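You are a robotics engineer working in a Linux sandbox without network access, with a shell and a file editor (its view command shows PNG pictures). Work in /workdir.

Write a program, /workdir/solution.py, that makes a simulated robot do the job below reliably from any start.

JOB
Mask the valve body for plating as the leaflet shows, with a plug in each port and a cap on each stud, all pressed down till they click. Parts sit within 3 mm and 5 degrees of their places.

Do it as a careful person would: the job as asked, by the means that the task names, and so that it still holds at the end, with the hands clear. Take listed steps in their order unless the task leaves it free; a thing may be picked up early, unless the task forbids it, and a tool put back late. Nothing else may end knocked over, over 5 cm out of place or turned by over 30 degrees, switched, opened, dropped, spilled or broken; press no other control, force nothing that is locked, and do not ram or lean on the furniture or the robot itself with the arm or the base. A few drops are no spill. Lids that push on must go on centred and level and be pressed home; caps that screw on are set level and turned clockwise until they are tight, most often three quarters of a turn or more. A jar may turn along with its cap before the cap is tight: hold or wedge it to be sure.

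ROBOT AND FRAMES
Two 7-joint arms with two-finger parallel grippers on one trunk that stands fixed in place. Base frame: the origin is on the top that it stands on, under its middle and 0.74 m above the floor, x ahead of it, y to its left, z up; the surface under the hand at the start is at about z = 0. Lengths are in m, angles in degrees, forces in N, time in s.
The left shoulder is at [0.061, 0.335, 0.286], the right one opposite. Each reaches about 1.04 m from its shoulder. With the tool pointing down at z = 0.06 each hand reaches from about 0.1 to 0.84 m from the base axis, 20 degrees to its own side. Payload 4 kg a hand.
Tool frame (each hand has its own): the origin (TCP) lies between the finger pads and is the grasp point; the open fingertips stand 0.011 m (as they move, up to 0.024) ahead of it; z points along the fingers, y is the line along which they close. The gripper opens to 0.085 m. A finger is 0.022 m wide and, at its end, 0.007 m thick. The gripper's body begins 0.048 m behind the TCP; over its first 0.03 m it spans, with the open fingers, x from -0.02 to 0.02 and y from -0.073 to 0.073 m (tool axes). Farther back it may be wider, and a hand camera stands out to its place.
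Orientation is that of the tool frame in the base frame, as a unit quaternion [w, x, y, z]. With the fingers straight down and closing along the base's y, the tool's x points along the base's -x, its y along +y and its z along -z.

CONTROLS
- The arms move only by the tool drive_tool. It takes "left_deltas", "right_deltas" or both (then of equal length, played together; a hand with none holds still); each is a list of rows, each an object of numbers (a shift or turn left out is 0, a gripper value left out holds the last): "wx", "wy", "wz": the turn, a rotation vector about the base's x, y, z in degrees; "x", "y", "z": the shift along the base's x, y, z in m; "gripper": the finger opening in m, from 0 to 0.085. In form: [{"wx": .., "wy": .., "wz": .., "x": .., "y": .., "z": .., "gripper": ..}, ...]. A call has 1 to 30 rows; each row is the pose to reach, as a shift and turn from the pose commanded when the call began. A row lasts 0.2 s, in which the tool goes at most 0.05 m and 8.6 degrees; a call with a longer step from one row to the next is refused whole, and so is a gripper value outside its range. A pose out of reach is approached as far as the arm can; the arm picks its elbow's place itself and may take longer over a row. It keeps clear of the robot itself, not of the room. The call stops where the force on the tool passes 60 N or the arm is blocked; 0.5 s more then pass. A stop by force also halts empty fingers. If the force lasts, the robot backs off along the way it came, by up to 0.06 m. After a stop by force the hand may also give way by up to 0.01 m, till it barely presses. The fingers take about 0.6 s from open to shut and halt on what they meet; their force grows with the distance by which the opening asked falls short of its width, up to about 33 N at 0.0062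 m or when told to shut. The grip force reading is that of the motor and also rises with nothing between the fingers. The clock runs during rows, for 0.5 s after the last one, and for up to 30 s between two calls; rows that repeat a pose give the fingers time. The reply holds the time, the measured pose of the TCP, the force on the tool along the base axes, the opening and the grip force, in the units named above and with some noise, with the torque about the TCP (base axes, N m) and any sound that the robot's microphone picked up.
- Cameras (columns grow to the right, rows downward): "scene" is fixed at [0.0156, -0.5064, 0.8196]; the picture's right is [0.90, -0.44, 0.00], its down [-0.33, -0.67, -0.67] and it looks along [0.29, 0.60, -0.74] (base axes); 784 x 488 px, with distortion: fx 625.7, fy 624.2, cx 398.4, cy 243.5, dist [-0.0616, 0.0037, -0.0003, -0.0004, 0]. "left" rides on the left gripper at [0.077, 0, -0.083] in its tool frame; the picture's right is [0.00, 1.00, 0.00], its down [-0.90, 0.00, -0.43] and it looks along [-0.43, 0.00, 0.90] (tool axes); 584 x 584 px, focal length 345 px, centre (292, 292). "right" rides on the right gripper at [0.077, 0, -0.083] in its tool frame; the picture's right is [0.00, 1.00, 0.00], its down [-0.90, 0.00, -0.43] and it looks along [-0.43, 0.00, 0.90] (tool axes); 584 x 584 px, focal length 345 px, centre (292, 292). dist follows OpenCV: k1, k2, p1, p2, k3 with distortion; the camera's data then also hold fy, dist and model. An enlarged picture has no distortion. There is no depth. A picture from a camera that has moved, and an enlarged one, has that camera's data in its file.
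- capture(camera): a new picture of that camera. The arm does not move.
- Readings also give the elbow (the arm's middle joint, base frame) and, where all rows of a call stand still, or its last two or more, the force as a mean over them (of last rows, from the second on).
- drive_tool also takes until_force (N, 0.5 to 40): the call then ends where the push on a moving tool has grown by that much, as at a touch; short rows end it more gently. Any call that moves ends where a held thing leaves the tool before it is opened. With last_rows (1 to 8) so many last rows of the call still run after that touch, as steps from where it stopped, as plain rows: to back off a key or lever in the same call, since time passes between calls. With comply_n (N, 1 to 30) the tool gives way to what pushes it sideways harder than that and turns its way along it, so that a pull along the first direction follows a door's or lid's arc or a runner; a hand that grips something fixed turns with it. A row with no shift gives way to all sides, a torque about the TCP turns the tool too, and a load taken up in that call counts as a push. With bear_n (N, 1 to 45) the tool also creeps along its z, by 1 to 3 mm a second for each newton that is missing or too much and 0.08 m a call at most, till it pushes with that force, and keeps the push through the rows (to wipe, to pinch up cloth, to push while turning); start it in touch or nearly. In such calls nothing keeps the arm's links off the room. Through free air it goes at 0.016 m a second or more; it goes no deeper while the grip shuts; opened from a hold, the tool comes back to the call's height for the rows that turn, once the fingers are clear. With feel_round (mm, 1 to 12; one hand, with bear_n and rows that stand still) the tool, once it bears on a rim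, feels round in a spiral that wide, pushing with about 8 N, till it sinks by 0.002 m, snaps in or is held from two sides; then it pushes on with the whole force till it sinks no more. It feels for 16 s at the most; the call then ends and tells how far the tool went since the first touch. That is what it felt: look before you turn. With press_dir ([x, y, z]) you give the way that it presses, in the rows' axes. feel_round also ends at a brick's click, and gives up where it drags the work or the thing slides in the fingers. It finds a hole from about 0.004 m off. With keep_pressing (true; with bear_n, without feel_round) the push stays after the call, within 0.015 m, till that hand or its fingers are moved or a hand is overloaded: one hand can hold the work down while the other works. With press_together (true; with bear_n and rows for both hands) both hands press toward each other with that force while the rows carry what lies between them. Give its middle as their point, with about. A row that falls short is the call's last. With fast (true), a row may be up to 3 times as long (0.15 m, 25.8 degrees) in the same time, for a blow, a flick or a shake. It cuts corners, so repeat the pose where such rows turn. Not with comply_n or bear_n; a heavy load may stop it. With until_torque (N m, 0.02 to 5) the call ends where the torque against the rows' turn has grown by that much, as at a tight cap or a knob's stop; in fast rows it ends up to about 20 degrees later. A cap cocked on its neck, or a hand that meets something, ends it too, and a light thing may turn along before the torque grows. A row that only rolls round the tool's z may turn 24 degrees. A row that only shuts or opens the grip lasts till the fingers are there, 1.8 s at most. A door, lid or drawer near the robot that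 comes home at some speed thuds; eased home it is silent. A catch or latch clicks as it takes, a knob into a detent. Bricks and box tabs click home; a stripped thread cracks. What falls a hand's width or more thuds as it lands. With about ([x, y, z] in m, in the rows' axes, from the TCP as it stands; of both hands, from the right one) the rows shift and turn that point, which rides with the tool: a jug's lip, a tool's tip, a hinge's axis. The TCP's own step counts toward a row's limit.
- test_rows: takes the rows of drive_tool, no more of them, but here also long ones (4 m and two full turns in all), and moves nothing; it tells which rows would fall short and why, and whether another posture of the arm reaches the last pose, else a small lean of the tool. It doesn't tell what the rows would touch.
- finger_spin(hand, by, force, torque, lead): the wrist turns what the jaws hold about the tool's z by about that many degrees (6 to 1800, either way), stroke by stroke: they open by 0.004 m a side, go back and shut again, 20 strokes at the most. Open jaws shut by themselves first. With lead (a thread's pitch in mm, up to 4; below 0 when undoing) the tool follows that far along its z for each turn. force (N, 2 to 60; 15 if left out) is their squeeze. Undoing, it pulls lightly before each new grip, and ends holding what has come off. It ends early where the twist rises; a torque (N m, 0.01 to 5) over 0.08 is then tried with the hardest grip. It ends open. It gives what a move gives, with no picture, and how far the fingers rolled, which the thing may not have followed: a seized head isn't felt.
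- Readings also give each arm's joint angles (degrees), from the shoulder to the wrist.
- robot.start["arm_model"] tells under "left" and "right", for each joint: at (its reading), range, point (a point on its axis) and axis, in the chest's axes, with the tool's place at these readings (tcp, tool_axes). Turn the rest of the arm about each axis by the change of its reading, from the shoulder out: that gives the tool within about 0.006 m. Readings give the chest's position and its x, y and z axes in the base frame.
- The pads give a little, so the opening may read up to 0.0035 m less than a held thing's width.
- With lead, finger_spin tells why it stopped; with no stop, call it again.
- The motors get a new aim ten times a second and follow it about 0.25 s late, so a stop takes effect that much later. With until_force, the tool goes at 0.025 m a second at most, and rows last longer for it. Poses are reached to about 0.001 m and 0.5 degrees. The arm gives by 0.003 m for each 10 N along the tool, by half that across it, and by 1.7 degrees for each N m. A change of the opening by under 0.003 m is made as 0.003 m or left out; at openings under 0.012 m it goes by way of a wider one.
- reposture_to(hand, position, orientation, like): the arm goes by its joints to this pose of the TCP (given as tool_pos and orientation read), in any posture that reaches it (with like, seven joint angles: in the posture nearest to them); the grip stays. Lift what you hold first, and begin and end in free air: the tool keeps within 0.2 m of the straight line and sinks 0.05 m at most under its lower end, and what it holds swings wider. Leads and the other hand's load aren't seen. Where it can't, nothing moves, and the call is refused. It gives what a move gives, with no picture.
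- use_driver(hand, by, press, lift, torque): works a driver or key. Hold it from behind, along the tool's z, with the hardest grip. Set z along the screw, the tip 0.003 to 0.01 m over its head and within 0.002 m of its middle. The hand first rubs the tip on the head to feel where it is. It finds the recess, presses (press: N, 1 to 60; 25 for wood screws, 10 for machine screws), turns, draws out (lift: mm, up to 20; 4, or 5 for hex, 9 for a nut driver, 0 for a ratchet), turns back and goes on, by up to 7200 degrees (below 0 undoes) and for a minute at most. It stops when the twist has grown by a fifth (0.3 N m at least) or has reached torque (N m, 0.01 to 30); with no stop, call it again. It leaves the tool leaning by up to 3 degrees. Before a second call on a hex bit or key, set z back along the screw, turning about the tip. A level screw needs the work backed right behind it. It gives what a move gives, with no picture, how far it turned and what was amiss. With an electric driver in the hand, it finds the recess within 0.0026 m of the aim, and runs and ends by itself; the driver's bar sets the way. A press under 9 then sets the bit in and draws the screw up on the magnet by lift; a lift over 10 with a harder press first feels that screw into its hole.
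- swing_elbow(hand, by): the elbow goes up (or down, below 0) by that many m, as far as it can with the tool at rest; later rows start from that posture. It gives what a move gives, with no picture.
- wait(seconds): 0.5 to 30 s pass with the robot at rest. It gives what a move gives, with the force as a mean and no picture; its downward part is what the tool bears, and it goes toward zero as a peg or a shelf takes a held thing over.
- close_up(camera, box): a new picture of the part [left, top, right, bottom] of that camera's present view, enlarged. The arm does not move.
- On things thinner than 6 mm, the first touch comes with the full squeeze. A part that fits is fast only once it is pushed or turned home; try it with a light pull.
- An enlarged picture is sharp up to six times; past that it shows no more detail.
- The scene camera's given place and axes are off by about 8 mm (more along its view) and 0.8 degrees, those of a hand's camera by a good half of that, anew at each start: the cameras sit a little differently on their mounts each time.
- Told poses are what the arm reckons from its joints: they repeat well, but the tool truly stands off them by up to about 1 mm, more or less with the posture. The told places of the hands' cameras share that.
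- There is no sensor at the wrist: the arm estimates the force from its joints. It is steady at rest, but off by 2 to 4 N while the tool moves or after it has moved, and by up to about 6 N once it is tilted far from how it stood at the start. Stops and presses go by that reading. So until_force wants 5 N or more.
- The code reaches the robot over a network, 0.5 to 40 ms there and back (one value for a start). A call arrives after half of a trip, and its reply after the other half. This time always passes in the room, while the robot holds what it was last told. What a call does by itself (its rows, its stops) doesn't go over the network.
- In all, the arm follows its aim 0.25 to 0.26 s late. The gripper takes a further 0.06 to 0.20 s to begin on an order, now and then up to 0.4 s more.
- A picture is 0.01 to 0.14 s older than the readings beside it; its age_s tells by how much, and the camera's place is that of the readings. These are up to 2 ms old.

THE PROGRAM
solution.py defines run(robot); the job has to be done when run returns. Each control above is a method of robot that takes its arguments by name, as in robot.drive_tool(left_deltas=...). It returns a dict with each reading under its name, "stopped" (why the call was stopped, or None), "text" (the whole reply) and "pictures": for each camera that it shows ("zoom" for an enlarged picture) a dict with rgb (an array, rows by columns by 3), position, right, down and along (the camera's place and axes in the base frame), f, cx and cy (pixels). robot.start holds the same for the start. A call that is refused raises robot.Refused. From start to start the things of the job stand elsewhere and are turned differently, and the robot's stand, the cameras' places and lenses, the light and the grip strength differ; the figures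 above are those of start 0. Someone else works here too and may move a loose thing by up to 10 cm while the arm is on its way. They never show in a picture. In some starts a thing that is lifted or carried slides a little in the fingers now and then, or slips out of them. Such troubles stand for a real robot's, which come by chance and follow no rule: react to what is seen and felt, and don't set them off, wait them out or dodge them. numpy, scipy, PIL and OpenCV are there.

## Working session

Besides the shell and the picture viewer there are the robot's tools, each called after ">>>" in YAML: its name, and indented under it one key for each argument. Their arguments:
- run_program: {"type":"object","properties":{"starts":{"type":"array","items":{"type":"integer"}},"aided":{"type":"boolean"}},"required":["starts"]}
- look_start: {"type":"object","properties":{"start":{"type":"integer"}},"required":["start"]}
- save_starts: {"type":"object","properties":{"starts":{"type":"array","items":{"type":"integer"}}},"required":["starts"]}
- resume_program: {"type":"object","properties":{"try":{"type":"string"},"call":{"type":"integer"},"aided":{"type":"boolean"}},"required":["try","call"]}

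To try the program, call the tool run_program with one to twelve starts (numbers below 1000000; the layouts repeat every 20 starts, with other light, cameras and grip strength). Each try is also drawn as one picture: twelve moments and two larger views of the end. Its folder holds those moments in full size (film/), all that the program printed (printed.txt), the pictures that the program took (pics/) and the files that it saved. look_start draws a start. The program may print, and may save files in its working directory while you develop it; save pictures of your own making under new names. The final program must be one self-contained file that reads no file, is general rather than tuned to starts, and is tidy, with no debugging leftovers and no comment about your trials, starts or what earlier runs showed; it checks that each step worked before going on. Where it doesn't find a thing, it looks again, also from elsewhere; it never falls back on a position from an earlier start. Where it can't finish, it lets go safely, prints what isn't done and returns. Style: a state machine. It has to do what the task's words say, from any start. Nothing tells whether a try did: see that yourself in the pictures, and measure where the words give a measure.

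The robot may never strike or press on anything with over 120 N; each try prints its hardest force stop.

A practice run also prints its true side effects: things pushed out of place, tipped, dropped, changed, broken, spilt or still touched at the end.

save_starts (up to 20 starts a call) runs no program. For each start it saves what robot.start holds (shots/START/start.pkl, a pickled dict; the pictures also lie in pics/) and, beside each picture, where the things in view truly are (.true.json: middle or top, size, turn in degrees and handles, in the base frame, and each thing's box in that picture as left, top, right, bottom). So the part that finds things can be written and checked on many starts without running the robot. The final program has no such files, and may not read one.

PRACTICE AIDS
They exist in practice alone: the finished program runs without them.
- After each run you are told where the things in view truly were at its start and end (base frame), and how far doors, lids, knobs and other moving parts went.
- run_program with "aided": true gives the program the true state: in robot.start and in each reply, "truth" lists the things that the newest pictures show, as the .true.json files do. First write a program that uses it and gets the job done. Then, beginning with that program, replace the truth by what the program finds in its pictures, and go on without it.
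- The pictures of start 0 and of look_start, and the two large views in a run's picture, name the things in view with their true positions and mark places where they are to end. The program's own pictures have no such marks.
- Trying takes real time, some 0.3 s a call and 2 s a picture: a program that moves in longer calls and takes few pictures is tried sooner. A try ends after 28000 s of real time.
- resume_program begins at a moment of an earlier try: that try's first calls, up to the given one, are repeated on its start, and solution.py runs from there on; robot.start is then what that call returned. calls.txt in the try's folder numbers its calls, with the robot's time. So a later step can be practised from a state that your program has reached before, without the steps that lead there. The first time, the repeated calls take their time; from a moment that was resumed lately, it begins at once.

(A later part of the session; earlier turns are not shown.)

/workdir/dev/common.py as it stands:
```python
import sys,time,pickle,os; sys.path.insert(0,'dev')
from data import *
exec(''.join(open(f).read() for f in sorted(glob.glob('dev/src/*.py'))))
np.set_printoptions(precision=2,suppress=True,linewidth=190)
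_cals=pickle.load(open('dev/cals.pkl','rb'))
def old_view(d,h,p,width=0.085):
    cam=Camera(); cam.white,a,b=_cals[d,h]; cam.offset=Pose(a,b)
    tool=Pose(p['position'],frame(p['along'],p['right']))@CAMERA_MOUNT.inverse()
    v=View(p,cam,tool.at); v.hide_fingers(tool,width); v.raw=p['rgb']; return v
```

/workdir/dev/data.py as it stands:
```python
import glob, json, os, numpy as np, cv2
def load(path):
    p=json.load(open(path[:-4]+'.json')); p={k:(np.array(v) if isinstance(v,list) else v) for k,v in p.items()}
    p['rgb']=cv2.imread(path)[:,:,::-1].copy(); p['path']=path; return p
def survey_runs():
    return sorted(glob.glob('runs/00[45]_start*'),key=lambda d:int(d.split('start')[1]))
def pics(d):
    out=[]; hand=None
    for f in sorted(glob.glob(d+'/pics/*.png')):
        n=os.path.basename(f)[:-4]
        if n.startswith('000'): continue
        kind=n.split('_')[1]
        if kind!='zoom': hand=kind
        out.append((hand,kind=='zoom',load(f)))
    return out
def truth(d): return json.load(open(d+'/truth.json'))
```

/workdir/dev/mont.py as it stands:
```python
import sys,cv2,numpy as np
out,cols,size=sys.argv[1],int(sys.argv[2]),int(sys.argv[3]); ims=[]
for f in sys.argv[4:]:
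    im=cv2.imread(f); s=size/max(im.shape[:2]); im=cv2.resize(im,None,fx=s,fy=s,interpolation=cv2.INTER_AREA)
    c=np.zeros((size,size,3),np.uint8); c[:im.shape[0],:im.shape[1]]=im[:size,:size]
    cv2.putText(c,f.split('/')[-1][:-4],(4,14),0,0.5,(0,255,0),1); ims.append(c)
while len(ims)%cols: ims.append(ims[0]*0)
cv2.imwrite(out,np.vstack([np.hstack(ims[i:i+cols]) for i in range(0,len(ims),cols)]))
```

>>> run_program:
  starts: [0,1,10,11,12,14,15,16]
  aided: true

```text
start 0: the program ran to its end; ended at 1370 s after 678 calls; force stops 0; side effects: none; picture: runs/013_start0/film.png
truly, at the start (base frame, m): valve body middle [0.173, -0.079, 0.032], turned 45.0 degrees; large masking plug middle [0.331, -0.006, 0.01], turned 162.0 degrees; large masking plug middle [0.186, 0.174, 0.01], turned 136.0 degrees; small masking plug middle [0.304, 0.165, 0.008], turned 20.0 degrees; small masking plug middle [0.414, -0.065, 0.008], turned 3.0 degrees; masking cap middle [0.217, 0.039, 0.009], turned 64.0 degrees; masking cap middle [0.342, -0.066, 0.009], turned 144.0 degrees; masking cap middle [0.271, 0.032, 0.009], turned 127.0 degrees; masking leaflet middle [0.573, -0.095, 0.133], turned -96.0 degrees; cap board middle [0.28, -0.22, 0.012], turned -90.0 degrees; red plug middle [0.37, -0.453, 0.007], turned 90.0 degrees; plug holder middle [0.295, 0.1, 0.011], turned -90.0 degrees; thumb nut middle [0.367, 0.306, 0.026], turned -90.0 degrees; thumb nut middle [0.305, 0.306, 0.026], turned -90.0 degrees; orange plug middle [0.29, -0.483, 0.007], turned 90.0 degrees; rod cap middle [0.367, 0.362, 0.028], turned -90.0 degrees
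truly, at the end (base frame, m): valve body middle [0.173, -0.079, 0.032], turned 45.0 degrees; large masking plug middle [0.171, -0.051, 0.049], turned -178.0 degrees; large masking plug middle [0.175, -0.106, 0.049], turned -158.0 degrees; small masking plug middle [0.12, -0.102, 0.049], turned 121.0 degrees; small masking plug middle [0.201, -0.081, 0.049], turned 65.0 degrees; masking cap middle [0.15, -0.132, 0.056], turned 80.0 degrees; masking cap middle [0.226, -0.055, 0.056], turned -63.0 degrees; masking cap middle [0.196, -0.026, 0.056], turned 147.0 degrees; plug holder middle [0.295, 0.1, 0.011], turned -90.0 degrees; cap board middle [0.28, -0.22, 0.012], turned -90.0 degrees; spacer middle [0.243, 0.474, 0.026], turned -90.0 degrees; contact rod middle [0.367, 0.474, 0.074], turned -90.0 degrees; spacer middle [0.243, 0.418, 0.026], turned -90.0 degrees; masking leaflet middle [0.573, -0.095, 0.133], turned -96.0 degrees; contact disc middle [0.305, 0.418, 0.022], turned -90.0 degrees; spacer middle [0.243, 0.362, 0.026], turned -90.0 degrees
ALIGN: injected: the held thing left the tool
ALIGN: injected: the held thing left the tool
CHECK: a part isn't in its site
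HAND_OVER: injected: the held thing left the tool
ALIGN: injected: the held thing left the tool
PICK: the small plug isn't where it was
PICK: the small plug isn't where it was
The valve body is masked.

start 1: the program ran to its end; ended at 1375 s after 710 calls; force stops 0; side effects: none; picture: runs/013_start1/film.png
truly, at the start (base frame, m): valve body middle [0.26, -0.01, 0.032], turned -90.0 degrees; large masking plug middle [0.137, -0.009, 0.01], turned -43.0 degrees; small masking plug middle [0.11, 0.073, 0.009], turned 124.0 degrees; small masking plug middle [0.174, -0.058, 0.008], turned 60.0 degrees; masking cap middle [0.278, -0.158, 0.009], turned 153.0 degrees; masking cap middle [0.183, -0.201, 0.009], turned 134.0 degrees; masking cap middle [0.331, 0.045, 0.009], turned -120.0 degrees; masking leaflet middle [0.566, -0.081, 0.133], turned -91.0 degrees; cap board middle [0.375, -0.189, 0.012], turned -90.0 degrees; plug holder middle [0.295, 0.15, 0.011], turned -90.0 degrees; thumb nut middle [0.367, 0.356, 0.026], turned -90.0 degrees; thumb nut middle [0.305, 0.356, 0.026], turned -90.0 degrees; red plug middle [0.37, -0.403, 0.007], turned 90.0 degrees; rod cap middle [0.367, 0.412, 0.028], turned -90.0 degrees; thumb nut middle [0.243, 0.356, 0.026], turned -90.0 degrees; contact disc middle [0.305, 0.412, 0.022], turned -90.0 degrees
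truly, at the end (base frame, m): valve body middle [0.26, -0.01, 0.032], turned -90.0 degrees; large masking plug middle [0.281, -0.028, 0.049], turned -117.0 degrees; large masking plug middle [0.239, 0.008, 0.049], turned -101.0 degrees; small masking plug middle [0.239, -0.028, 0.049], turned -3.0 degrees; small masking plug middle [0.281, 0.044, 0.049], turned -25.0 degrees; masking cap middle [0.281, -0.064, 0.056], turned -106.0 degrees; masking cap middle [0.239, -0.064, 0.056], turned 162.0 degrees; masking cap middle [0.239, 0.044, 0.056], turned 106.0 degrees; cap board middle [0.375, -0.189, 0.012], turned -90.0 degrees; spacer middle [0.243, 0.524, 0.026], turned -90.0 degrees; plug holder middle [0.295, 0.15, 0.011], turned -90.0 degrees; contact disc middle [0.305, 0.524, 0.022], turned -90.0 degrees; masking leaflet middle [0.566, -0.081, 0.133], turned -91.0 degrees; parts board middle [0.305, 0.44, 0.013], turned -90.0 degrees; contact disc middle [0.305, 0.412, 0.022], turned -90.0 degrees; thumb nut middle [0.243, 0.356, 0.026], turned -90.0 degrees
HAND_OVER: the right hand was stopped: stopped (right hand): the held thing left the tool; the commanded pose is now the measured one
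CHECK: a part isn't in its site
PUT_DOWN: injected: the held thing left the tool
CHECK: a part isn't in its site
ALIGN: injected: the held thing left the tool
CHECK: a part isn't in its site
ALIGN: injected: the held thing left the tool
CHECK: a part isn't in its site
CHECK: a part isn't in its site
The valve body is masked.

start 10: the program ran to its end; ended at 1465 s after 718 calls; force stops 0; side effects: none; picture: runs/013_start10/film.png
truly, at the start (base frame, m): valve body middle [0.214, 0.047, 0.032], turned 175.0 degrees; large masking plug middle [0.407, 0.182, 0.01], turned -124.0 degrees; large masking plug middle [0.2, 0.163, 0.01], turned -85.0 degrees; small masking plug middle [0.195, 0.329, 0.008], turned -78.0 degrees; small masking plug middle [0.308, 0.179, 0.008], turned 4.0 degrees; masking cap middle [0.275, -0.14, 0.009], turned -112.0 degrees; masking cap middle [0.187, -0.038, 0.009], turned -168.0 degrees; masking cap middle [0.331, 0.002, 0.009], turned -21.0 degrees; masking leaflet middle [0.555, 0.118, 0.133], turned -93.0 degrees; cap board middle [0.28, -0.07, 0.012], turned -90.0 degrees; plug holder middle [0.295, 0.25, 0.011], turned -90.0 degrees; thumb nut middle [0.367, 0.456, 0.026], turned -90.0 degrees; thumb nut middle [0.305, 0.456, 0.026], turned -90.0 degrees; red plug middle [0.37, -0.303, 0.007], turned 90.0 degrees; thumb nut middle [0.243, 0.456, 0.026], turned -90.0 degrees; rod cap middle [0.367, 0.512, 0.028], turned -90.0 degrees
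truly, at the end (base frame, m): valve body middle [0.214, 0.047, 0.032], turned 175.0 degrees; large masking plug middle [0.194, 0.028, 0.049], turned 111.0 degrees; large masking plug middle [0.234, 0.066, 0.049], turned 88.0 degrees; small masking plug middle [0.198, 0.07, 0.049], turned -9.0 degrees; small masking plug middle [0.266, 0.021, 0.049], turned -109.0 degrees; masking cap middle [0.153, -0.061, 0.008], turned -165.0 degrees; masking cap middle [0.27, 0.063, 0.056], turned -36.0 degrees; masking cap middle [0.388, 0.004, 0.009], turned 59.0 degrees; cap board middle [0.28, -0.07, 0.012], turned -90.0 degrees; black plug middle [0.21, -0.283, 0.007], turned 90.0 degrees; orange plug middle [0.29, -0.333, 0.007], turned 90.0 degrees; red plug middle [0.37, -0.303, 0.007], turned 90.0 degrees; plug holder middle [0.295, 0.25, 0.011], turned -90.0 degrees
ALIGN: injected: the held thing left the tool
CHECK: a part isn't in its site
HAND_OVER: injected: the held thing left the tool
ALIGN: injected: the held thing left the tool
CHECK: a part isn't in its site
ALIGN: the left hand was stopped: stopped (left hand): the held thing left the tool; the commanded pose is now the measured one
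CHECK: a part isn't in its site
PICK: the small plug isn't where it was
PUT_DOWN: injected: the held thing left the tool
PICK: the right hand didn't get hold of the cap
PRESS: the cap doesn't go in
PUT_DOWN: the left hand didn't get through: out of reach
RECOVER: the left hand didn't get through: out of reach
RECOVER: the left hand didn't get through: out of reach
RECOVER: the left hand didn't get through: out of reach
RECOVER: the left hand didn't get through: out of reach
RECOVER: the left hand didn't get through: out of reach
RECOVER: the left hand didn't get through: out of reach
RECOVER: the left hand didn't get through: out of reach
RECOVER: the left hand didn't get through: out of reach
FINISH: the left hand didn't get through: out of reach
Not done: cap, cap.

start 11: the program ran to its end; ended at 1383 s after 708 calls; force stops 0; side effects: none; picture: runs/013_start11/film.png
truly, at the start (base frame, m): valve body middle [0.286, -0.063, 0.032], turned -176.0 degrees; large masking plug middle [0.321, 0.024, 0.01], turned -108.0 degrees; large masking plug middle [0.362, -0.15, 0.01], turned -20.0 degrees; small masking plug middle [0.268, 0.188, 0.008], turned -176.0 degrees; small masking plug middle [0.337, 0.198, 0.008], turned 36.0 degrees; masking cap middle [0.161, -0.284, 0.009], turned -129.0 degrees; masking cap middle [0.41, -0.058, 0.009], turned -119.0 degrees; masking cap middle [0.156, -0.169, 0.009], turned -32.0 degrees; thumb nut middle [0.367, 0.306, 0.026], turned -90.0 degrees; thumb nut middle [0.305, 0.306, 0.026], turned -90.0 degrees; plug holder middle [0.295, 0.1, 0.011], turned -90.0 degrees; rod cap middle [0.367, 0.362, 0.028], turned -90.0 degrees; masking leaflet middle [0.557, -0.054, 0.133], turned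 -88.0 degrees; thumb nut middle [0.243, 0.306, 0.026], turned -90.0 degrees; contact disc middle [0.305, 0.362, 0.022], turned -90.0 degrees; bearing bush middle [0.367, 0.418, 0.017], turned -90.0 degrees
truly, at the end (base frame, m): valve body middle [0.286, -0.063, 0.032], turned -176.0 degrees; large masking plug middle [0.302, -0.041, 0.049], turned 162.0 degrees; large masking plug middle [0.27, -0.086, 0.049], turned -59.0 degrees; small masking plug middle [0.341, -0.08, 0.049], turned -164.0 degrees; small masking plug middle [0.267, -0.044, 0.049], turned 66.0 degrees; masking cap middle [0.231, -0.046, 0.056], turned -114.0 degrees; masking cap middle [0.338, -0.038, 0.056], turned 124.0 degrees; masking cap middle [0.234, -0.088, 0.056], turned 113.0 degrees; plug holder middle [0.295, 0.1, 0.011], turned -90.0 degrees; cap board middle [0.28, -0.22, 0.012], turned -90.0 degrees; masking leaflet middle [0.557, -0.054, 0.133], turned -88.0 degrees; orange plug middle [0.29, -0.483, 0.007], turned 90.0 degrees; black plug middle [0.21, -0.433, 0.007], turned 90.0 degrees; red plug middle [0.37, -0.453, 0.007], turned 90.0 degrees; thumb nut middle [0.243, 0.306, 0.026], turned -90.0 degrees; thumb nut middle [0.305, 0.306, 0.026], turned -90.0 degrees
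CHECK: a part isn't in its site
ALIGN: injected: the held thing left the tool
CHECK: a part isn't in its site
PUT_DOWN: injected: the held thing left the tool
ALIGN: injected: the held thing left the tool
ALIGN: injected: the held thing left the tool
CHECK: a part isn't in its site
The valve body is masked.

start 12: the program ran to its end; ended at 1376 s after 713 calls; force stops 0; side effects: none; picture: runs/013_start12/film.png
truly, at the start (base frame, m): valve body middle [0.19, -0.083, 0.032], turned -2.0 degrees; large masking plug middle [0.358, -0.178, 0.01], turned 21.0 degrees; large masking plug middle [0.009, 0.101, 0.01], turned -39.0 degrees; small masking plug middle [0.301, -0.048, 0.008], turned 128.0 degrees; small masking plug middle [0.301, -0.003, 0.009], turned -115.0 degrees; masking cap middle [0.333, -0.107, 0.009], turned 80.0 degrees; masking cap middle [0.299, -0.156, 0.009], turned 12.0 degrees; masking cap middle [0.113, -0.208, 0.009], turned -121.0 degrees; masking leaflet middle [0.531, -0.08, 0.133], turned -98.0 degrees; red plug middle [0.32, -0.453, 0.007], turned 90.0 degrees; cap board middle [0.23, -0.22, 0.012], turned -90.0 degrees; orange plug middle [0.24, -0.483, 0.007], turned 90.0 degrees; plug holder middle [0.245, 0.1, 0.011], turned -90.0 degrees; black plug middle [0.16, -0.433, 0.007], turned 90.0 degrees
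truly, at the end (base frame, m): valve body middle [0.19, -0.083, 0.032], turned -2.0 degrees; large masking plug middle [0.209, -0.063, 0.049], turned -89.0 degrees; large masking plug middle [0.171, -0.104, 0.049], turned -10.0 degrees; small masking plug middle [0.137, -0.06, 0.049], turned 29.0 degrees; small masking plug middle [0.207, -0.105, 0.049], turned 38.0 degrees; masking cap middle [0.243, -0.106, 0.056], turned -58.0 degrees; masking cap middle [0.135, -0.102, 0.056], turned -115.0 degrees; masking cap middle [0.245, -0.064, 0.056], turned 97.0 degrees; cap board middle [0.23, -0.22, 0.012], turned -90.0 degrees; barrel gear wheel middle [0.24, 0.64, 0.065], turned -90.0 degrees; plug holder middle [0.245, 0.1, 0.011], turned -90.0 degrees; masking leaflet middle [0.531, -0.08, 0.133], turned -98.0 degrees; contact rod middle [0.317, 0.474, 0.074], turned -90.0 degrees; spacer middle [0.193, 0.474, 0.026], turned -90.0 degrees; contact disc middle [0.255, 0.474, 0.022], turned -90.0 degrees; spacer middle [0.193, 0.418, 0.026], turned -90.0 degrees
ALIGN: injected: the held thing left the tool
HAND_OVER: injected: the held thing left the tool
ALIGN: injected: the held thing left the tool
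CHECK: a part isn't in its site
PICK: the right hand didn't get hold of the cap
HAND_OVER: injected: the held thing left the tool
The valve body is masked.

start 14: the program ran to its end; ended at 1281 s after 636 calls; force stops 0; side effects: none; picture: runs/013_start14/film.png
truly, at the start (base frame, m): valve body middle [0.326, -0.023, 0.032], turned -20.0 degrees; large masking plug middle [0.083, -0.051, 0.01], turned -133.0 degrees; large masking plug middle [0.335, 0.144, 0.01], turned -145.0 degrees; small masking plug middle [0.418, -0.173, 0.009], turned -40.0 degrees; small masking plug middle [0.273, 0.179, 0.008], turned -86.0 degrees; masking cap middle [0.17, -0.188, 0.009], turned -20.0 degrees; masking cap middle [0.367, -0.27, 0.009], turned -4.0 degrees; masking cap middle [0.19, -0.074, 0.009], turned 150.0 degrees; masking leaflet middle [0.579, -0.107, 0.133], turned -95.0 degrees; cap board middle [0.28, -0.22, 0.012], turned -90.0 degrees; thumb nut middle [0.367, 0.306, 0.026], turned -90.0 degrees; thumb nut middle [0.305, 0.306, 0.026], turned -90.0 degrees; rod cap middle [0.367, 0.362, 0.028], turned -90.0 degrees; plug holder middle [0.295, 0.1, 0.011], turned -90.0 degrees; thumb nut middle [0.243, 0.306, 0.026], turned -90.0 degrees; contact disc middle [0.305, 0.362, 0.022], turned -90.0 degrees
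truly, at the end (base frame, m): valve body middle [0.326, -0.023, 0.032], turned -20.0 degrees; large masking plug middle [0.302, -0.036, 0.049], turned -91.0 degrees; large masking plug middle [0.35, -0.009, 0.049], turned -173.0 degrees; small masking plug middle [0.283, 0.016, 0.049], turned -129.0 degrees; small masking plug middle [0.336, -0.049, 0.049], turned 29.0 degrees; masking cap middle [0.384, -0.022, 0.056], turned -95.0 degrees; masking cap middle [0.37, -0.061, 0.056], turned -4.0 degrees; masking cap middle [0.268, -0.024, 0.056], turned 89.0 degrees; masking leaflet middle [0.579, -0.107, 0.133], turned -95.0 degrees; plug holder middle [0.295, 0.1, 0.011], turned -90.0 degrees; cap board middle [0.28, -0.22, 0.012], turned -90.0 degrees; orange plug middle [0.29, -0.483, 0.007], turned 90.0 degrees; black plug middle [0.21, -0.433, 0.007], turned 90.0 degrees; red plug middle [0.37, -0.453, 0.007], turned 90.0 degrees; thumb nut middle [0.367, 0.306, 0.026], turned -90.0 degrees
PUT_DOWN: injected: the held thing left the tool
PUT_DOWN: injected: the held thing left the tool
HAND_OVER: injected: the held thing left the tool
PUT_DOWN: injected: the held thing left the tool
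PICK: the right hand didn't get hold of the cap
The valve body is masked.

start 15: the program ran to its end; ended at 1195 s after 611 calls; force stops 0; side effects: none; picture: runs/013_start15/film.png
truly, at the start (base frame, m): valve body middle [0.204, -0.072, 0.032], turned 110.0 degrees; large masking plug middle [0.345, -0.09, 0.01], turned -146.0 degrees; large masking plug middle [0.407, -0.185, 0.01], turned -105.0 degrees; small masking plug middle [0.327, -0.145, 0.008], turned 149.0 degrees; small masking plug middle [0.296, 0.187, 0.008], turned -65.0 degrees; masking cap middle [0.15, -0.219, 0.009], turned 115.0 degrees; masking cap middle [0.348, 0.01, 0.009], turned 30.0 degrees; masking cap middle [0.387, 0.045, 0.009], turned -163.0 degrees; thumb nut middle [0.367, 0.306, 0.026], turned -90.0 degrees; plug holder middle [0.295, 0.1, 0.011], turned -90.0 degrees; masking leaflet middle [0.577, -0.038, 0.133], turned -81.0 degrees; thumb nut middle [0.305, 0.306, 0.026], turned -90.0 degrees; rod cap middle [0.367, 0.362, 0.028], turned -90.0 degrees; thumb nut middle [0.243, 0.306, 0.026], turned -90.0 degrees; contact disc middle [0.305, 0.362, 0.022], turned -90.0 degrees; bearing bush middle [0.367, 0.418, 0.017], turned -90.0 degrees
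truly, at the end (base frame, m): valve body middle [0.204, -0.072, 0.032], turned 110.0 degrees; large masking plug middle [0.178, -0.062, 0.049], turned 23.0 degrees; large masking plug middle [0.23, -0.081, 0.049], turned -70.0 degrees; small masking plug middle [0.203, -0.13, 0.049], turned 6.0 degrees; small masking plug middle [0.218, -0.048, 0.049], turned -141.0 degrees; masking cap middle [0.243, -0.115, 0.056], turned -69.0 degrees; masking cap middle [0.166, -0.029, 0.056], turned -144.0 degrees; masking cap middle [0.205, -0.014, 0.056], turned -6.0 degrees; plug holder middle [0.295, 0.1, 0.011], turned -90.0 degrees; barrel gear wheel middle [0.29, 0.64, 0.065], turned -90.0 degrees; cap board middle [0.28, -0.22, 0.012], turned -90.0 degrees; spacer middle [0.243, 0.474, 0.026], turned -90.0 degrees; contact rod middle [0.367, 0.474, 0.074], turned -90.0 degrees; spacer middle [0.243, 0.418, 0.026], turned -90.0 degrees; thumb nut middle [0.243, 0.306, 0.026], turned -90.0 degrees; masking leaflet middle [0.577, -0.038, 0.133], turned -81.0 degrees
HAND_OVER: injected: the held thing left the tool
HAND_OVER: injected: the held thing left the tool
ALIGN: injected: the held thing left the tool
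HAND_OVER: injected: the held thing left the tool
CHECK: a part isn't in its site
The valve body is masked.

start 16: the program ran to its end; ended at 957 s after 464 calls; force stops 0; side effects: none; picture: runs/013_start16/film.png
truly, at the start (base frame, m): valve body middle [0.273, 0.01, 0.032], turned -88.0 degrees; large masking plug middle [0.146, -0.116, 0.01], turned 170.0 degrees; large masking plug middle [0.209, 0.313, 0.01], turned -153.0 degrees; small masking plug middle [0.356, 0.026, 0.009], turned -55.0 degrees; small masking plug middle [0.13, 0.171, 0.008], turned -115.0 degrees; masking cap middle [0.251, -0.166, 0.009], turned 38.0 degrees; masking cap middle [0.377, -0.087, 0.009], turned 156.0 degrees; masking cap middle [0.147, 0.092, 0.009], turned -39.0 degrees; masking leaflet middle [0.549, 0.008, 0.133], turned -81.0 degrees; contact rod middle [0.367, 0.574, 0.074], turned -90.0 degrees; cap board middle [0.28, -0.12, 0.012], turned -90.0 degrees; rod cap middle [0.367, 0.462, 0.028], turned -90.0 degrees; bearing bush middle [0.367, 0.518, 0.017], turned -90.0 degrees; barrel leaflet middle [0.574, 0.74, 0.133], turned -90.0 degrees; thumb nut middle [0.367, 0.406, 0.026], turned -90.0 degrees; plug holder middle [0.295, 0.2, 0.011], turned -90.0 degrees
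truly, at the end (base frame, m): valve body middle [0.274, 0.01, 0.032], turned -88.0 degrees; large masking plug middle [0.295, -0.008, 0.049], turned 72.0 degrees; large masking plug middle [0.252, 0.027, 0.049], turned -21.0 degrees; small masking plug middle [0.293, 0.064, 0.049], turned 2.0 degrees; small masking plug middle [0.253, -0.009, 0.049], turned 62.0 degrees; masking cap middle [0.251, -0.166, 0.009], turned 38.0 degrees; masking cap middle [0.15, -0.062, 0.008], turned -172.0 degrees; masking cap middle [0.147, 0.092, 0.009], turned -39.0 degrees; cap board middle [0.28, -0.12, 0.012], turned -90.0 degrees; black plug middle [0.21, -0.333, 0.007], turned 90.0 degrees; orange plug middle [0.29, -0.383, 0.007], turned 90.0 degrees; red plug middle [0.37, -0.353, 0.007], turned 90.0 degrees; plug holder middle [0.295, 0.2, 0.011], turned -90.0 degrees; masking leaflet middle [0.549, 0.008, 0.133], turned -81.0 degrees
ALIGN: injected: the held thing left the tool
CHECK: a part isn't in its site
HAND_OVER: injected: the held thing left the tool
HAND_OVER: injected: the held thing left the tool
PUT_DOWN: injected: the held thing left the tool
PUT_DOWN: the left hand didn't get through: out of reach
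RECOVER: the left hand didn't get through: out of reach
RECOVER: the left hand didn't get through: out of reach
RECOVER: the left hand didn't get through: out of reach
RECOVER: the left hand didn't get through: out of reach
RECOVER: the left hand didn't get through: out of reach
RECOVER: the left hand didn't get through: out of reach
RECOVER: the left hand didn't get through: out of reach
RECOVER: the left hand didn't get through: out of reach
FINISH: the left hand didn't get through: out of reach
Not done: cap, cap, cap.
```

```bash
cd /workdir; for s in 16 10; do echo ==== $s; n=$(grep -n "SETBACK put_down the left hand didn't" runs/013_start$s/log.txt | head -1 | cut -d: -f1); sed -n "$((n-28)),$((n+8))p" runs/013_start$s/log.txt | cut -c1-420; done
```

```text
==== 16
   fit_part cap m0.77 mid [176.23 -30.78  17.42] axis [ 0.25 -0.01  0.97] low 1.7 d [2.7  0.77 3.42] (0.0s)
   fit_part cap m0.77 mid [178.6  -30.77  14.85] axis [-0.03  0.01 -1.  ] low 0.6 d [5.07 0.78 0.85] (0.0s)
   faces_right_way True (0.1s)
   fit_part cap m1.00 mid [178.62 -30.8   14.82] axis [-0.03  0.01 -1.  ] low 0.6 d [ 0.02 -0.03 -0.03] (0.0s)
   fit_part cap m0.54 mid [178.52 -30.71  14.83] axis [-0.04  0.01 -1.  ] low 0.6 d [-0.08  0.06 -0.02] (0.0s)
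   find_part cap m0.77 mid [178.6  -30.77  14.2 ] axis [-0.03  0.01 -1.  ] low 0.0 (0.6s)
== PLAN site 4 left call 438 real 1223
   best_grasp left cost 8.0 w17 open29 lean 0 mid [-0.09  0.38 26.43] axis [-0.01  0.03  1.  ] (295.0s)
== PICK site 4 left call 438 real 1629
   #439 repos l t925 [178.4 -31.3 219.9] F [-1.0, -0.3, -0.2] w20.5    q [ 70  15  -1 105   0  59  17]
   #441 drive l t926 [179.7 -30.  119. ] F [-1.7, -1.8, 1.7] w28.5    q 
   #442 close_up left
   fit_part cap m0.56 mid [179.03 -31.11  14.17] axis [-0.01  0.03 -1.  ] low -0.0 d [ 0.43 -0.34 -0.03] (0.0s)
   faces_right_way True (0.2s)
   #443 drive l t929 [179.3 -31.4  70.4] F [-1.7, 0.1, 1.5] w28.5 {'until_force': 10}   q 
   #444 drive l t931 [179.3 -31.   41.1] F [-0.7, -0.1, 2.1] w28.5 {'until_force': 10}   q 
   #445 drive l t932 [179.3 -31.   41. ] F [-1.1, 0.0, 2.1] w16.7    q 
   #446 drive l t934 [179.1 -31.6  71. ] F [-1.6, 0.5, -1.0] w16.7 {'until_force': 15}   q 
   #447 drive l t936 [179.6 -30.9 220.8] F [-2.5, -0.3, -0.2] w16.7    q 
== PUT_DOWN site 4 left call 447 real 1670
   #448 repos l t937 [238.5  48.9 303.3] F [-3.4, -0.7, -1.6] w16.7    q [ 61  -4   4 112   0  59   0]
   #449 capture left
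   search_valve [274.  11.  42.] yaw -88.0 (0.5s)
   #450 repos l t942 [154.1 -68.3 214.6] F [-1.2, 0.4, 1.6] w16.7    q [ 75  52  -2  57   1 114  -1]
   #451 drive l t943 [154.2 -68.  113.6] F [-3.4, -1.5, 1.7] w16.7    q 
   #452 drive l t947 [154.9 -68.9  35.3] F [-3.1, -2.1, 1.8] w16.7 {'until_force': 8}   q 
   #453 drive l t948 [154.9 -68.8  35.3] F [-2.9, -0.9, 1.6] w30.7    q 
   #454 drive l t950 [ 166.  -118.   159.1] F [-3.7, -1.9, 1.2] w30.7   ['left hand out of reach, approached as far as the arm can: row 5 (row 5: joint 6 at its end (1 is at the should'] q 
!! SETBACK put_down the left hand didn't get through: out of reach
== RECOVER site 4 left call 454 real 1693
   #455 drive l t950 [ 165.9 -117.8  158.6] F [-3.1, -2.1, 1.3] w30.7   ['left hand out of reach, approached as far as the arm can: row 1 (row 1: joint 6 at its end (1 is at the should'] q 
!! SETBACK recover the left hand didn't get through: out of reach
== RECOVER site 4 left call 455 real 1694
   #456 drive l t951 [ 166.4 -118.4  160.1] F [-3.6, -1.4, 0.4] w30.7   ['left hand out of reach, approached as far as the arm can: row 1 (row 1: joint 6 at its end (1 is at the should'] q 
!! SETBACK recover the left hand didn't get through: out of reach
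== RECOVER site 4 left call 456 real 1695
   #457 drive l t952 [ 166.1 -118.4  160.9] F [-3.6, -1.5, -0.2] w30.7   ['left hand out of reach, approached as far as the arm can: row 1 (row 1: joint 6 at its end (1 is at the should'] q 
==== 10
   #691 drive l t1398 [158.4  31.2 104.6] F [-1.0, 0.8, 1.4] w16.7 {'until_force': 8} stopped in row 7 (left hand): the force on the tool changed by as much as w  q 
   #692 drive l t1415 [158.4  31.5 104.4] F [1.0, 4.6, 10.0] w16.7 {'bear_n': 32, 'feel_round': 4}  ['the left tool went since the first touch: [0.0, 0.0004, 0.0]'] q 
   #693 drive l t1416 [155.6  30.5 207.5] F [-0.1, -0.2, 0.2] w16.7    q 
== ALIGN site 5 left call 693 real 2703
   #694 repos l t1417 [158.9  31.2 221.6] F [0.2, -0.9, -0.4] w16.7    q [ 71   7   0 116   1  56 -85]
   #695 drive l t1419 [159.3  31.3 117.6] F [-0.8, 0.3, 1.1] w16.7    q 
   #696 close_up left
   fit_valve [214.39  46.6   42.  ] yaw 174.1 [1. 1. 1. 1.] (0.1s)
   #697 close_up left
   fit_part cap m0.81 mid [158.47  31.52  91.74] axis [ 0. -0.  1.] low 77.7 d [-0.43 -0.05 -0.37] (0.0s)
   measure_held HELD front [-1.56 -0.32 39.84] axis [ 0.02 -0.   -1.  ] m0.81 (0.0s)
   seat [159.22  31.07  81.86] yaw 12.5
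== PRESS site 5 left call 697 real 2709
   #698 drive l t1420 [159.1  31.2 109.7] F [0.3, 0.2, 1.9] w16.7 {'until_force': 10}   q 
   #699 drive l t1422 [159.1  30.7 104.4] F [-0.8, 1.4, 3.2] w16.7 {'until_force': 8} stopped in row 7 (left hand): the force on the tool changed by as much as w  q 
   #700 drive l t1439 [159.2  31.1 104.2] F [2.0, 2.3, 9.1] w16.7 {'bear_n': 32, 'feel_round': 4}  ['the left tool went since the first touch: [0.0, 0.0004, 0.0]'] q 
!! SETBACK press the cap doesn't go in
== RECOVER site 5 left call 700 real 2747
   #701 drive l t1440 [156.1  29.1 207.7] F [-1.4, 0.0, -0.1] w16.7    q 
== PUT_DOWN site 5 left call 701 real 2751
   #702 repos l t1445 [238.8  48.8 303.2] F [-2.0, 0.2, -0.4] w16.7    q [ 60  -4   2 112   0  59   0]
   #703 capture left
   search_valve [214.  48.  42.] yaw 174.0 (0.5s)
   #704 repos l t1450 [154.2 -69.  214.9] F [0.2, 2.6, 1.8] w16.7    q [ 75  52  -2  57   0 114   0]
   #705 drive l t1451 [153.7 -68.1 111.9] F [-0.9, 1.4, 1.1] w16.7    q 
   #706 drive l t1455 [154.2 -69.4  35.5] F [-1.0, 0.4, 1.3] w16.7 {'until_force': 8}   q 
   #707 drive l t1456 [154.2 -69.4  35.5] F [0.3, 1.4, 1.2] w31.6    q 
   #708 drive l t1458 [ 166.6 -118.   164.5] F [-1.2, 1.7, 0.2] w31.6   ['left hand out of reach, approached as far as the arm can: row 5 (row 5: joint 6 at its end (1 is at the should'] q 
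!! SETBACK put_down the left hand didn't get through: out of reach
== RECOVER site 5 left call 708 real 2775
   #709 drive l t1458 [ 166.3 -118.   164.9] F [-1.0, 0.9, 1.0] w31.6   ['left hand out of reach, approached as far as the arm can: row 1 (row 1: joint 6 at its end (1 is at the should'] q 
!! SETBACK recover the left hand didn't get through: out of reach
== RECOVER site 5 left call 709 real 2775
   #710 drive l t1459 [ 167.1 -118.6  165.9] F [-1.2, 1.9, -0.2] w31.6   ['left hand out of reach, approached as far as the arm can: row 1 (row 1: joint 6 at its end (1 is at the should'] q 
!! SETBACK recover the left hand didn't get through: out of reach
== RECOVER site 5 left call 710 real 2776
   #711 drive l t1460 [ 167.1 -118.6  165.8] F [-1.2, 1.7, -0.1] w31.6   ['left hand out of reach, approached as far as the arm can: row 1 (row 1: joint 6 at its end (1 is at the should'] q 
```

```bash
cd /workdir; n=$(grep -n "SETBACK press the cap doesn't" runs/013_start10/log.txt | head -1 | cut -d: -f1); sed -n "$((n-135)),$((n-20))p" runs/013_start10/log.txt | cut -c1-200
```

```text
   fit_part cap m0.97 mid [299.75  39.34 183.73] axis [ 0.23 -0.43  0.87] low 167.6 d [-0.48  1.55 -0.11] (0.0s)
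   measure_held HELD front [ 2.55 -0.39 17.17] axis [-1.   -0.    0.01] m0.97 (0.1s)
   #621 drive r t1268 [312.5  15.3 232.8] F [-1.1, 0.7, -0.4] w30.9 {'until_force': 10}   q 
   #622 drive r t1270 [306.1  28.3 206.8] F [-0.8, 2.0, -1.3] w30.9 {'until_force': 10}   q 
   #623 drive r t1272 [305.9  27.9 206.7] F [-1.5, 0.3, -1.2] w13.9    q 
   #624 drive l t1273 [299.8  59.4 180.7] F [1.5, -1.2, -0.2] w31.3    q 
   #625 drive l t1274 [303.8  96.  196.3] F [0.5, -0.8, 1.0] w31.3    q 
   #626 close_up left
   #627 close_up right
   fit_part cap m0.86 mid [299.87  40.37 184.21] axis [ 0.22 -0.42  0.88] low 168.5 d [0.02 0.63 0.53] (0.0s)
   measure_held HELD front [ 0.04 -0.66 40.19] axis [-0.01 -0.01 -1.  ] m0.86 (0.1s)
   #628 drive l t1275 [311.2 159.3 224.7] F [1.3, -0.9, -0.3] w31.3    q 
   #629 repos l t1278 [246.  394.8 282.5] F [0.7, -1.7, 1.9] w31.3    q [-46   5   3 115 -18  87 -29]
   #630 repos l t1280 [179.9 630.9 340.3] F [0.3, 0.1, 0.0] w31.3    q [-55   1  13  98   0  80   0]
== ALIGN site 4 right call 630 real 2448
   #631 repos r t1285 [287.2  45.3 215.1] F [-1.3, 1.3, -0.7] w13.3    q [ 46  19  -3 103 -14  53  56]
   #632 repos r t1289 [268.7  63.1 222.7] F [-1.8, 1.4, -0.9] w13.3    q [ 59  22  -4  94   2  62 134]
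   #633 drive r t1291 [268.4  63.1 117.6] F [-1.5, 0.4, 0.8] w13.3    q 
   #634 close_up right
   fit_valve [213.96  47.13  42.  ] yaw 174.0 [1.   1.   0.98 1.  ] (0.1s)
   #635 close_up right
   fit_part cap m1.00 mid [269.83  62.42  92.69] axis [0.01 0.01 1.  ] low 78.6 d [0.52 0.2  1.27] (0.0s)
   measure_held HELD front [-0.38 -0.68 38.93] axis [-0.02 -0.01 -1.  ] m1.00 (0.0s)
   seat [268.3   62.86  80.91] yaw -161.0
== PRESS site 4 right call 635 real 2469
   #636 drive r t1292 [268.   62.9 109.1] F [-0.9, 3.0, -0.2] w13.3 {'until_force': 10}   q 
   #637 drive r t1294 [268.9  62.8 100.6] F [-1.5, 1.4, 0.7] w13.3 {'until_force': 8} stopped in row 10 (right hand): the force on the tool changed by as much as  q 
   #638 drive r t1306 [269.8  63.3  79.2] F [-2.0, 2.4, 0.8] w16.7 {'bear_n': 32, 'feel_round': 4} stopped in row 8 (right hand): it sank and bears again, or is held from two ['the right tool went sin
   #639 drive r t1308 [269.9  63.4  78. ] F [-4.2, -5.1, 31.5] w16.7 {'bear_n': 32}   q 
   #640 drive r t1309 [269.9  63.3  78. ] F [-1.0, 2.8, -0.6] w25.5    q 
   #641 drive r t1311 [269.6  64.8 195.2] F [0.1, 1.3, -0.1] w25.5    q 
== CHECK site 4 right call 641 real 2507
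   #642 close_up right
   fit_valve [213.71  47.64  42.  ] yaw 174.0 [1. 1. 1. 1.] (0.1s)
   covered (0, 0.98) (0.0s)
   covered (1, 0.98) (0.0s)
   covered (2, 0.97) (0.0s)
   covered (3, 0.98) (0.0s)
   covered (4, 0.95) (0.0s)
== CHOOSE site 5 right call 642 real 2508
== INSPECT site 5 right call 642 real 2508
   #643 repos r t1315 [251.6 -56.5 248.5] F [-1.6, 2.4, 0.9] w25.5    q [ 59   4   2 114   2  56  62]
   #644 repos r t1319 [ 232.2 -177.5  302.5] F [-1.7, 1.0, -1.2] w25.5    q [ 39 -19   0 123   0  63   1]
   #645 capture right
   search_valve [216.  48.  42.] yaw 174.0 (0.5s)
   #646 close_up right
   #647 repos r t1321 [232.1 -77.2 302.6] F [-0.4, 0.2, -0.5] w25.5    q [ 58  -7   0 115   4  60 -19]
   #648 close_up right
   fit_part cap m0.93 mid [ 275.3  -140.37    6.5 ] axis [ 0.39  0.92 -0.04] low -2.4 d [ 0.21  0.14 -2.  ] (0.0s)
   fit_part cap m0.89 mid [ 274.98 -141.29    5.59] axis [-0.39 -0.9   0.19] low -5.4 d [-0.11 -0.78 -2.91] (0.0s)
   fit_part cap m0.89 mid [ 274.81 -141.67    5.62] axis [-0.38 -0.88  0.3 ] low -6.7 d [-0.28 -1.17 -8.38] (0.0s)
   fit_part cap m0.76 mid [ 275.08 -141.06    4.78] axis [ 0.37  0.82 -0.43] low -8.1 d [-0.01 -0.56 -9.22] (0.0s)
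   faces_right_way False (0.1s)
   fit_part cap m0.98 mid [ 275.57 -140.48    6.48] axis [-0.38 -0.92  0.04] low -2.5 d [ 0.27 -0.11 -0.02] (0.0s)
   fit_part cap m0.90 mid [ 274.73 -141.13    6.46] axis [-0.39 -0.92  0.04] low -2.6 d [-0.58 -0.76 -0.04] (0.0s)
   find_part cap m0.94 mid [ 275.3  -140.37    9.  ] axis [-0.39 -0.92  0.04] low 0.0 (0.5s)
== PLAN site 5 right call 648 real 2520
   best_grasp right cost 0.0 w17 open29 lean 0 mid [-11.99  -0.    17.93] axis [-1.   -0.   -0.04] (0.2s)
== PICK site 5 right call 648 real 2520
   #649 repos r t1325 [ 280.1 -129.5  207.4] F [-1.0, 1.8, -1.7] w25.5    q [ 42   6   0 120   0  53  24]
   #651 drive r t1326 [ 279.1 -129.5  104.6] F [-0.1, 1.2, -2.2] w28.9    q 
   #652 close_up right
   fit_part cap m0.88 mid [ 274.35 -140.2     8.91] axis [-0.38 -0.92  0.04] low -0.1 d [-0.95  0.16 -0.09] (0.0s)
   faces_right_way True (0.1s)
   #653 drive r t1329 [ 279.6 -129.    56.5] F [-2.6, 0.7, 0.0] w28.9 {'until_force': 10}   q 
   #654 drive r t1331 [ 279.  -129.2   26.8] F [-1.3, 1.4, -1.5] w28.9 {'until_force': 10}   q 
   #655 drive r t1332 [ 278.9 -129.2   26.7] F [-1.3, 1.4, -1.5] w13.6    q 
   #656 drive r t1334 [ 279.6 -128.6   57. ] F [0.4, 0.3, -0.5] w13.6 {'until_force': 15}   q 
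   #657 drive r t1336 [ 278.3 -129.5  207.1] F [-0.4, 2.3, -0.6] w13.3    q 
== HAND_OVER site 5 right call 657 real 2539
   #658 repos r t1339 [ 292.6 -122.   205.9] F [-2.6, -0.3, -1.6] w13.3    q [ 12   6   4 132 -46  50   8]
   #659 repos r t1342 [ 306.8 -114.3  204.3] F [-1.0, 0.5, -3.8] w13.3    q [-12  33   0 136 -65  70 -27]
   #660 drive r t1344 [299.4 -60.6 180.4] F [-2.2, 1.0, -2.0] w13.3    q 
   #661 repos l t1345 [233.1 428.3 337.4] F [-1.3, 0.3, 0.4] w31.3    q [-34  -9   0 109  -3  87 -11]
   #662 repos l t1348 [286.  226.5 334.7] F [0.7, -0.2, -0.1] w31.3    q [  0  -3  -3 108 -16  84 -26]
   #663 repos l t1350 [339.3  25.6 332.1] F [0.7, 0.2, 0.5] w31.3    q [ 26  13  -1  93 -27  76 -24]
   #664 drive l t1352 [315.8 -12.9 248. ] F [-0.3, -0.5, 1.2] w31.3    q 
   #665 close_up right
   #666 close_up left
   fit_part cap m0.78 mid [302.61 -38.13 188.86] axis [0.22 0.36 0.91] low 172.8 d [2.25 1.43 5.21] (0.0s)
   measure_held HELD front [-3.78 -1.13 17.67] axis [-1.    0.02 -0.08] m0.78 (0.1s)
   #667 drive l t1354 [315.2 -18.9 239. ] F [0.6, 0.5, 1.0] w31.3 {'until_force': 10}   q 
   #668 drive l t1356 [309.2 -29.  212.2] F [-0.1, 0.0, 1.1] w31.3 {'until_force': 10}   q 
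   #669 drive l t1357 [307.4 -28.4 212.1] F [0.2, -0.8, 1.0] w31.3    q 
   #670 drive l t1358 [307.4 -28.4 212.2] F [-0.2, -0.9, 2.0] w16.3    q 
   #671 drive r t1359 [299.8 -60.  179.9] F [-1.3, 1.4, -1.3] w30.9    q 
   #672 drive r t1360 [304.1 -96.3 196.1] F [0.4, 0.8, -1.3] w30.9    q 
   #673 close_up right
   #674 close_up left
   fit_part cap m0.84 mid [302.1  -37.61 187.87] axis [0.23 0.36 0.91] low 172.0 d [-0.35  0.08 -0.69] (0.0s)
   measure_held HELD front [ 0.34 -0.37 40.4 ] axis [ 0.01  0.   -1.  ] m0.84 (0.1s)
   #675 drive r t1361 [ 311.3 -159.8  225.6] F [-1.0, 1.6, -1.8] w30.9    q 
   #676 repos r t1364 [ 246.1 -395.7  283.3] F [-1.1, 1.0, -1.0] w30.9    q [-47   5   2 115 -18  87 -29]
   #677 repos r t1366 [ 179.6 -630.3  340.3] F [0.3, 1.2, -1.6] w30.9    q [-56   1  12  98   0  79   1]
== ALIGN site 5 left call 677 real 2600
   #678 repos l t1370 [157.3  31.7 222.5] F [-0.4, -0.7, 0.9] w13.6    q [ 70   6  -2 116   1  56 -85]
   #679 drive l t1371 [156.4  32.4 118.5] F [-1.3, -0.5, 1.7] w13.6    q 
   #680 close_up left
   fit_valve [214.2   46.82  42.  ] yaw 174.1 [1.   1.   0.74 1.  ] (0.1s)
   #681 close_up left
   fit_part cap m0.83 mid [156.75  32.51  91.86] axis [0.02 0.01 1.  ] low 77.7 d [-0.51 -0.38 -0.26] (0.0s)
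   measure_held HELD front [-0.59  0.02 40.63] axis [ 0.04 -0.01 -1.  ] m0.83 (0.0s)
   seat [157.45  31.03  82.63] yaw 12.5
== PRESS site 5 left call 681 real 2613
   #682 drive l t1372 [157.9  30.7 110.3] F [-0.3, 0.5, 0.8] w13.6 {'until_force': 10}   q 
   #683 drive l t1374 [157.8  30.7 106.2] F [-1.0, 0.8, 1.9] w16.7 {'until_force': 8} stopped in row 6 (left hand): the force on the tool changed by as much as w  q 
   #684 drive l t1391 [158.3  31.4 106.2] F [-1.4, 1.0, 6.9] w16.7 {'bear_n': 32, 'feel_round': 4}  ['the left tool went since the first touch: [0.0004, 0.0009, -0.0001]'] q 
   #685 drive l t1393 [157.   30.9 206.7] F [-0.9, 0.8, 0.5] w16.7    q 
== ALIGN site 5 left call 685 real 2655
   #686 repos l t1394 [158.1  30.9 222.8] F [-0.2, 0.0, -0.3] w16.7    q [ 74   7   1 115   2  57 -87]
   #687 drive l t1395 [157.3  30.9 118.7] F [-0.7, 0.1, 1.6] w16.7    q 
   #688 close_up left
   fit_valve [214.22  46.76  42.  ] yaw 174.1 [1.  1.  0.9 1. ] (0.1s)
   #689 close_up left
   fit_part cap m0.90 mid [157.33  31.42  93.21] axis [-0.02 -0.01  1.  ] low 79.0 d [-0.82  0.03  1.13] (0.0s)
   measure_held HELD front [-1.03 -0.25 39.48] axis [ 0.02 -0.   -1.  ] m0.90 (0.0s)
```

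```bash
cd /workdir; grep -h "best_grasp" runs/013_start*/log.txt | sed 's/.*(\([0-9.]*\)s)/\1/' | sort -n | tail -20 | tr '\n' ' '; echo; grep -c "faces_right_way" runs/013_start*/log.txt; grep -h "^real" runs/013_start*/log.txt; cat dev/replay.py dev/pics.py
```

```text
3.2 3.4 3.7 4.9 5.3 6.1 6.6 7.9 8.4 9.5 11.1 13.5 14.2 19.5 21.5 217.3 252.2 272.5 295.0 479.9 
runs/013_start0/log.txt:6
runs/013_start1/log.txt:16
runs/013_start10/log.txt:8
runs/013_start11/log.txt:8
runs/013_start12/log.txt:18
runs/013_start14/log.txt:10
runs/013_start15/log.txt:8
runs/013_start16/log.txt:6
real 2813 cpu 795
real 1943 cpu 71
real 2782 cpu 547
real 1836 cpu 61
real 2030 cpu 84
real 1882 cpu 100
real 1632 cpu 49
real 1701 cpu 373
exec(open('dev/common.py').read())
from pics import picmap
class Replay:
    """Views of a recorded run by call number."""
    def __init__(s,run,fresh=False):
        s.run=run; s.start,s.calls=pickle.load(open(run+'/calls.pkl','rb')); s.pics=picmap(run); s.log=open(run+'/log.txt').read().split('\n')
        s.cams={}
        for n,(w,a,b) in pickle.load(open(run+'/cams.pkl','rb')).items():
            c=s.cams[n]=Camera(); c.white=w
            if not fresh: c.offset=Pose(a,b)
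    def hands(s,n):
        r=dict(s.start)
        for name,k,reply in s.calls[:n]:
            if name in('drive_tool','reposture_to') and isinstance(reply,dict): r.update(reply)
        L,R=[Hand(None,x,r) for x in SIDES]; L.other,R.other=R,L
        for h in (L,R): h.camera=s.cams[h.name]
        return {'left':L,'right':R}
    def view(s,n):
        h=s.hands(n)[s.calls[n-1][1]['camera']]; p=load(s.pics[n]); v=View(p,h.camera,h.pose.at); v.raw=p['rgb']
        for o in (h,h.other):
            if np.linalg.norm(o.pose.at-h.pose.at)<0.2: v.hide_fingers(o.pose,o.width)
        return v
    def blocks(s,state):
        """[(header, [lines])] of one state"""
        out=[];cur=None
        for l in s.log:
            if l.startswith('=='):
                cur=[] if l.split()[1]==state else None
                if cur is not None: out.append((l,cur))
            elif cur is not None: cur.append(l)
        return out
import re
def looks(lines): return [int(m.group(1)) for m in (re.match(r'   #(\d+) (capture|close_up) ',l) for l in lines) if m]
def nums(l): return [float(x) for x in re.findall(r'-?\d+\.\d*',l)]
"""map harness call number -> picture file"""
import re,glob,sys
def picmap(run):
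    ns=[int(m.group(1)) for m in (re.match(r'   #(\d+) (capture|close_up) ',l) for l in open(run+'/log.txt')) if m]
    fs=sorted(glob.glob(run+'/pics/*.png'),key=lambda f:int(f.split('/')[-1].split('_')[0]))
    fs=[f for f in fs if not f.split('/')[-1].startswith('000_')]
    return dict(zip(ns,fs))
if __name__=='__main__':
    m=picmap(sys.argv[1]); print(' '.join(m[int(a)] for a in sys.argv[2:]))
```

```bash
cd /workdir; python3 dev/mont.py /tmp/m.png 4 400 $(python3 dev/pics.py runs/013_start10 646 648 652 665 666 673 674 681); cat dev/common.py | head -30
```

```text
import sys,time,pickle,os; sys.path.insert(0,'dev')
from data import *
exec(''.join(open(f).read() for f in sorted(glob.glob('dev/src/*.py'))))
np.set_printoptions(precision=2,suppress=True,linewidth=190)
_cals=pickle.load(open('dev/cals.pkl','rb'))
def old_view(d,h,p,width=0.085):
    cam=Camera(); cam.white,a,b=_cals[d,h]; cam.offset=Pose(a,b)
    tool=Pose(p['position'],frame(p['along'],p['right']))@CAMERA_MOUNT.inverse()
    v=View(p,cam,tool.at); v.hide_fingers(tool,width); v.raw=p['rgb']; return v
```

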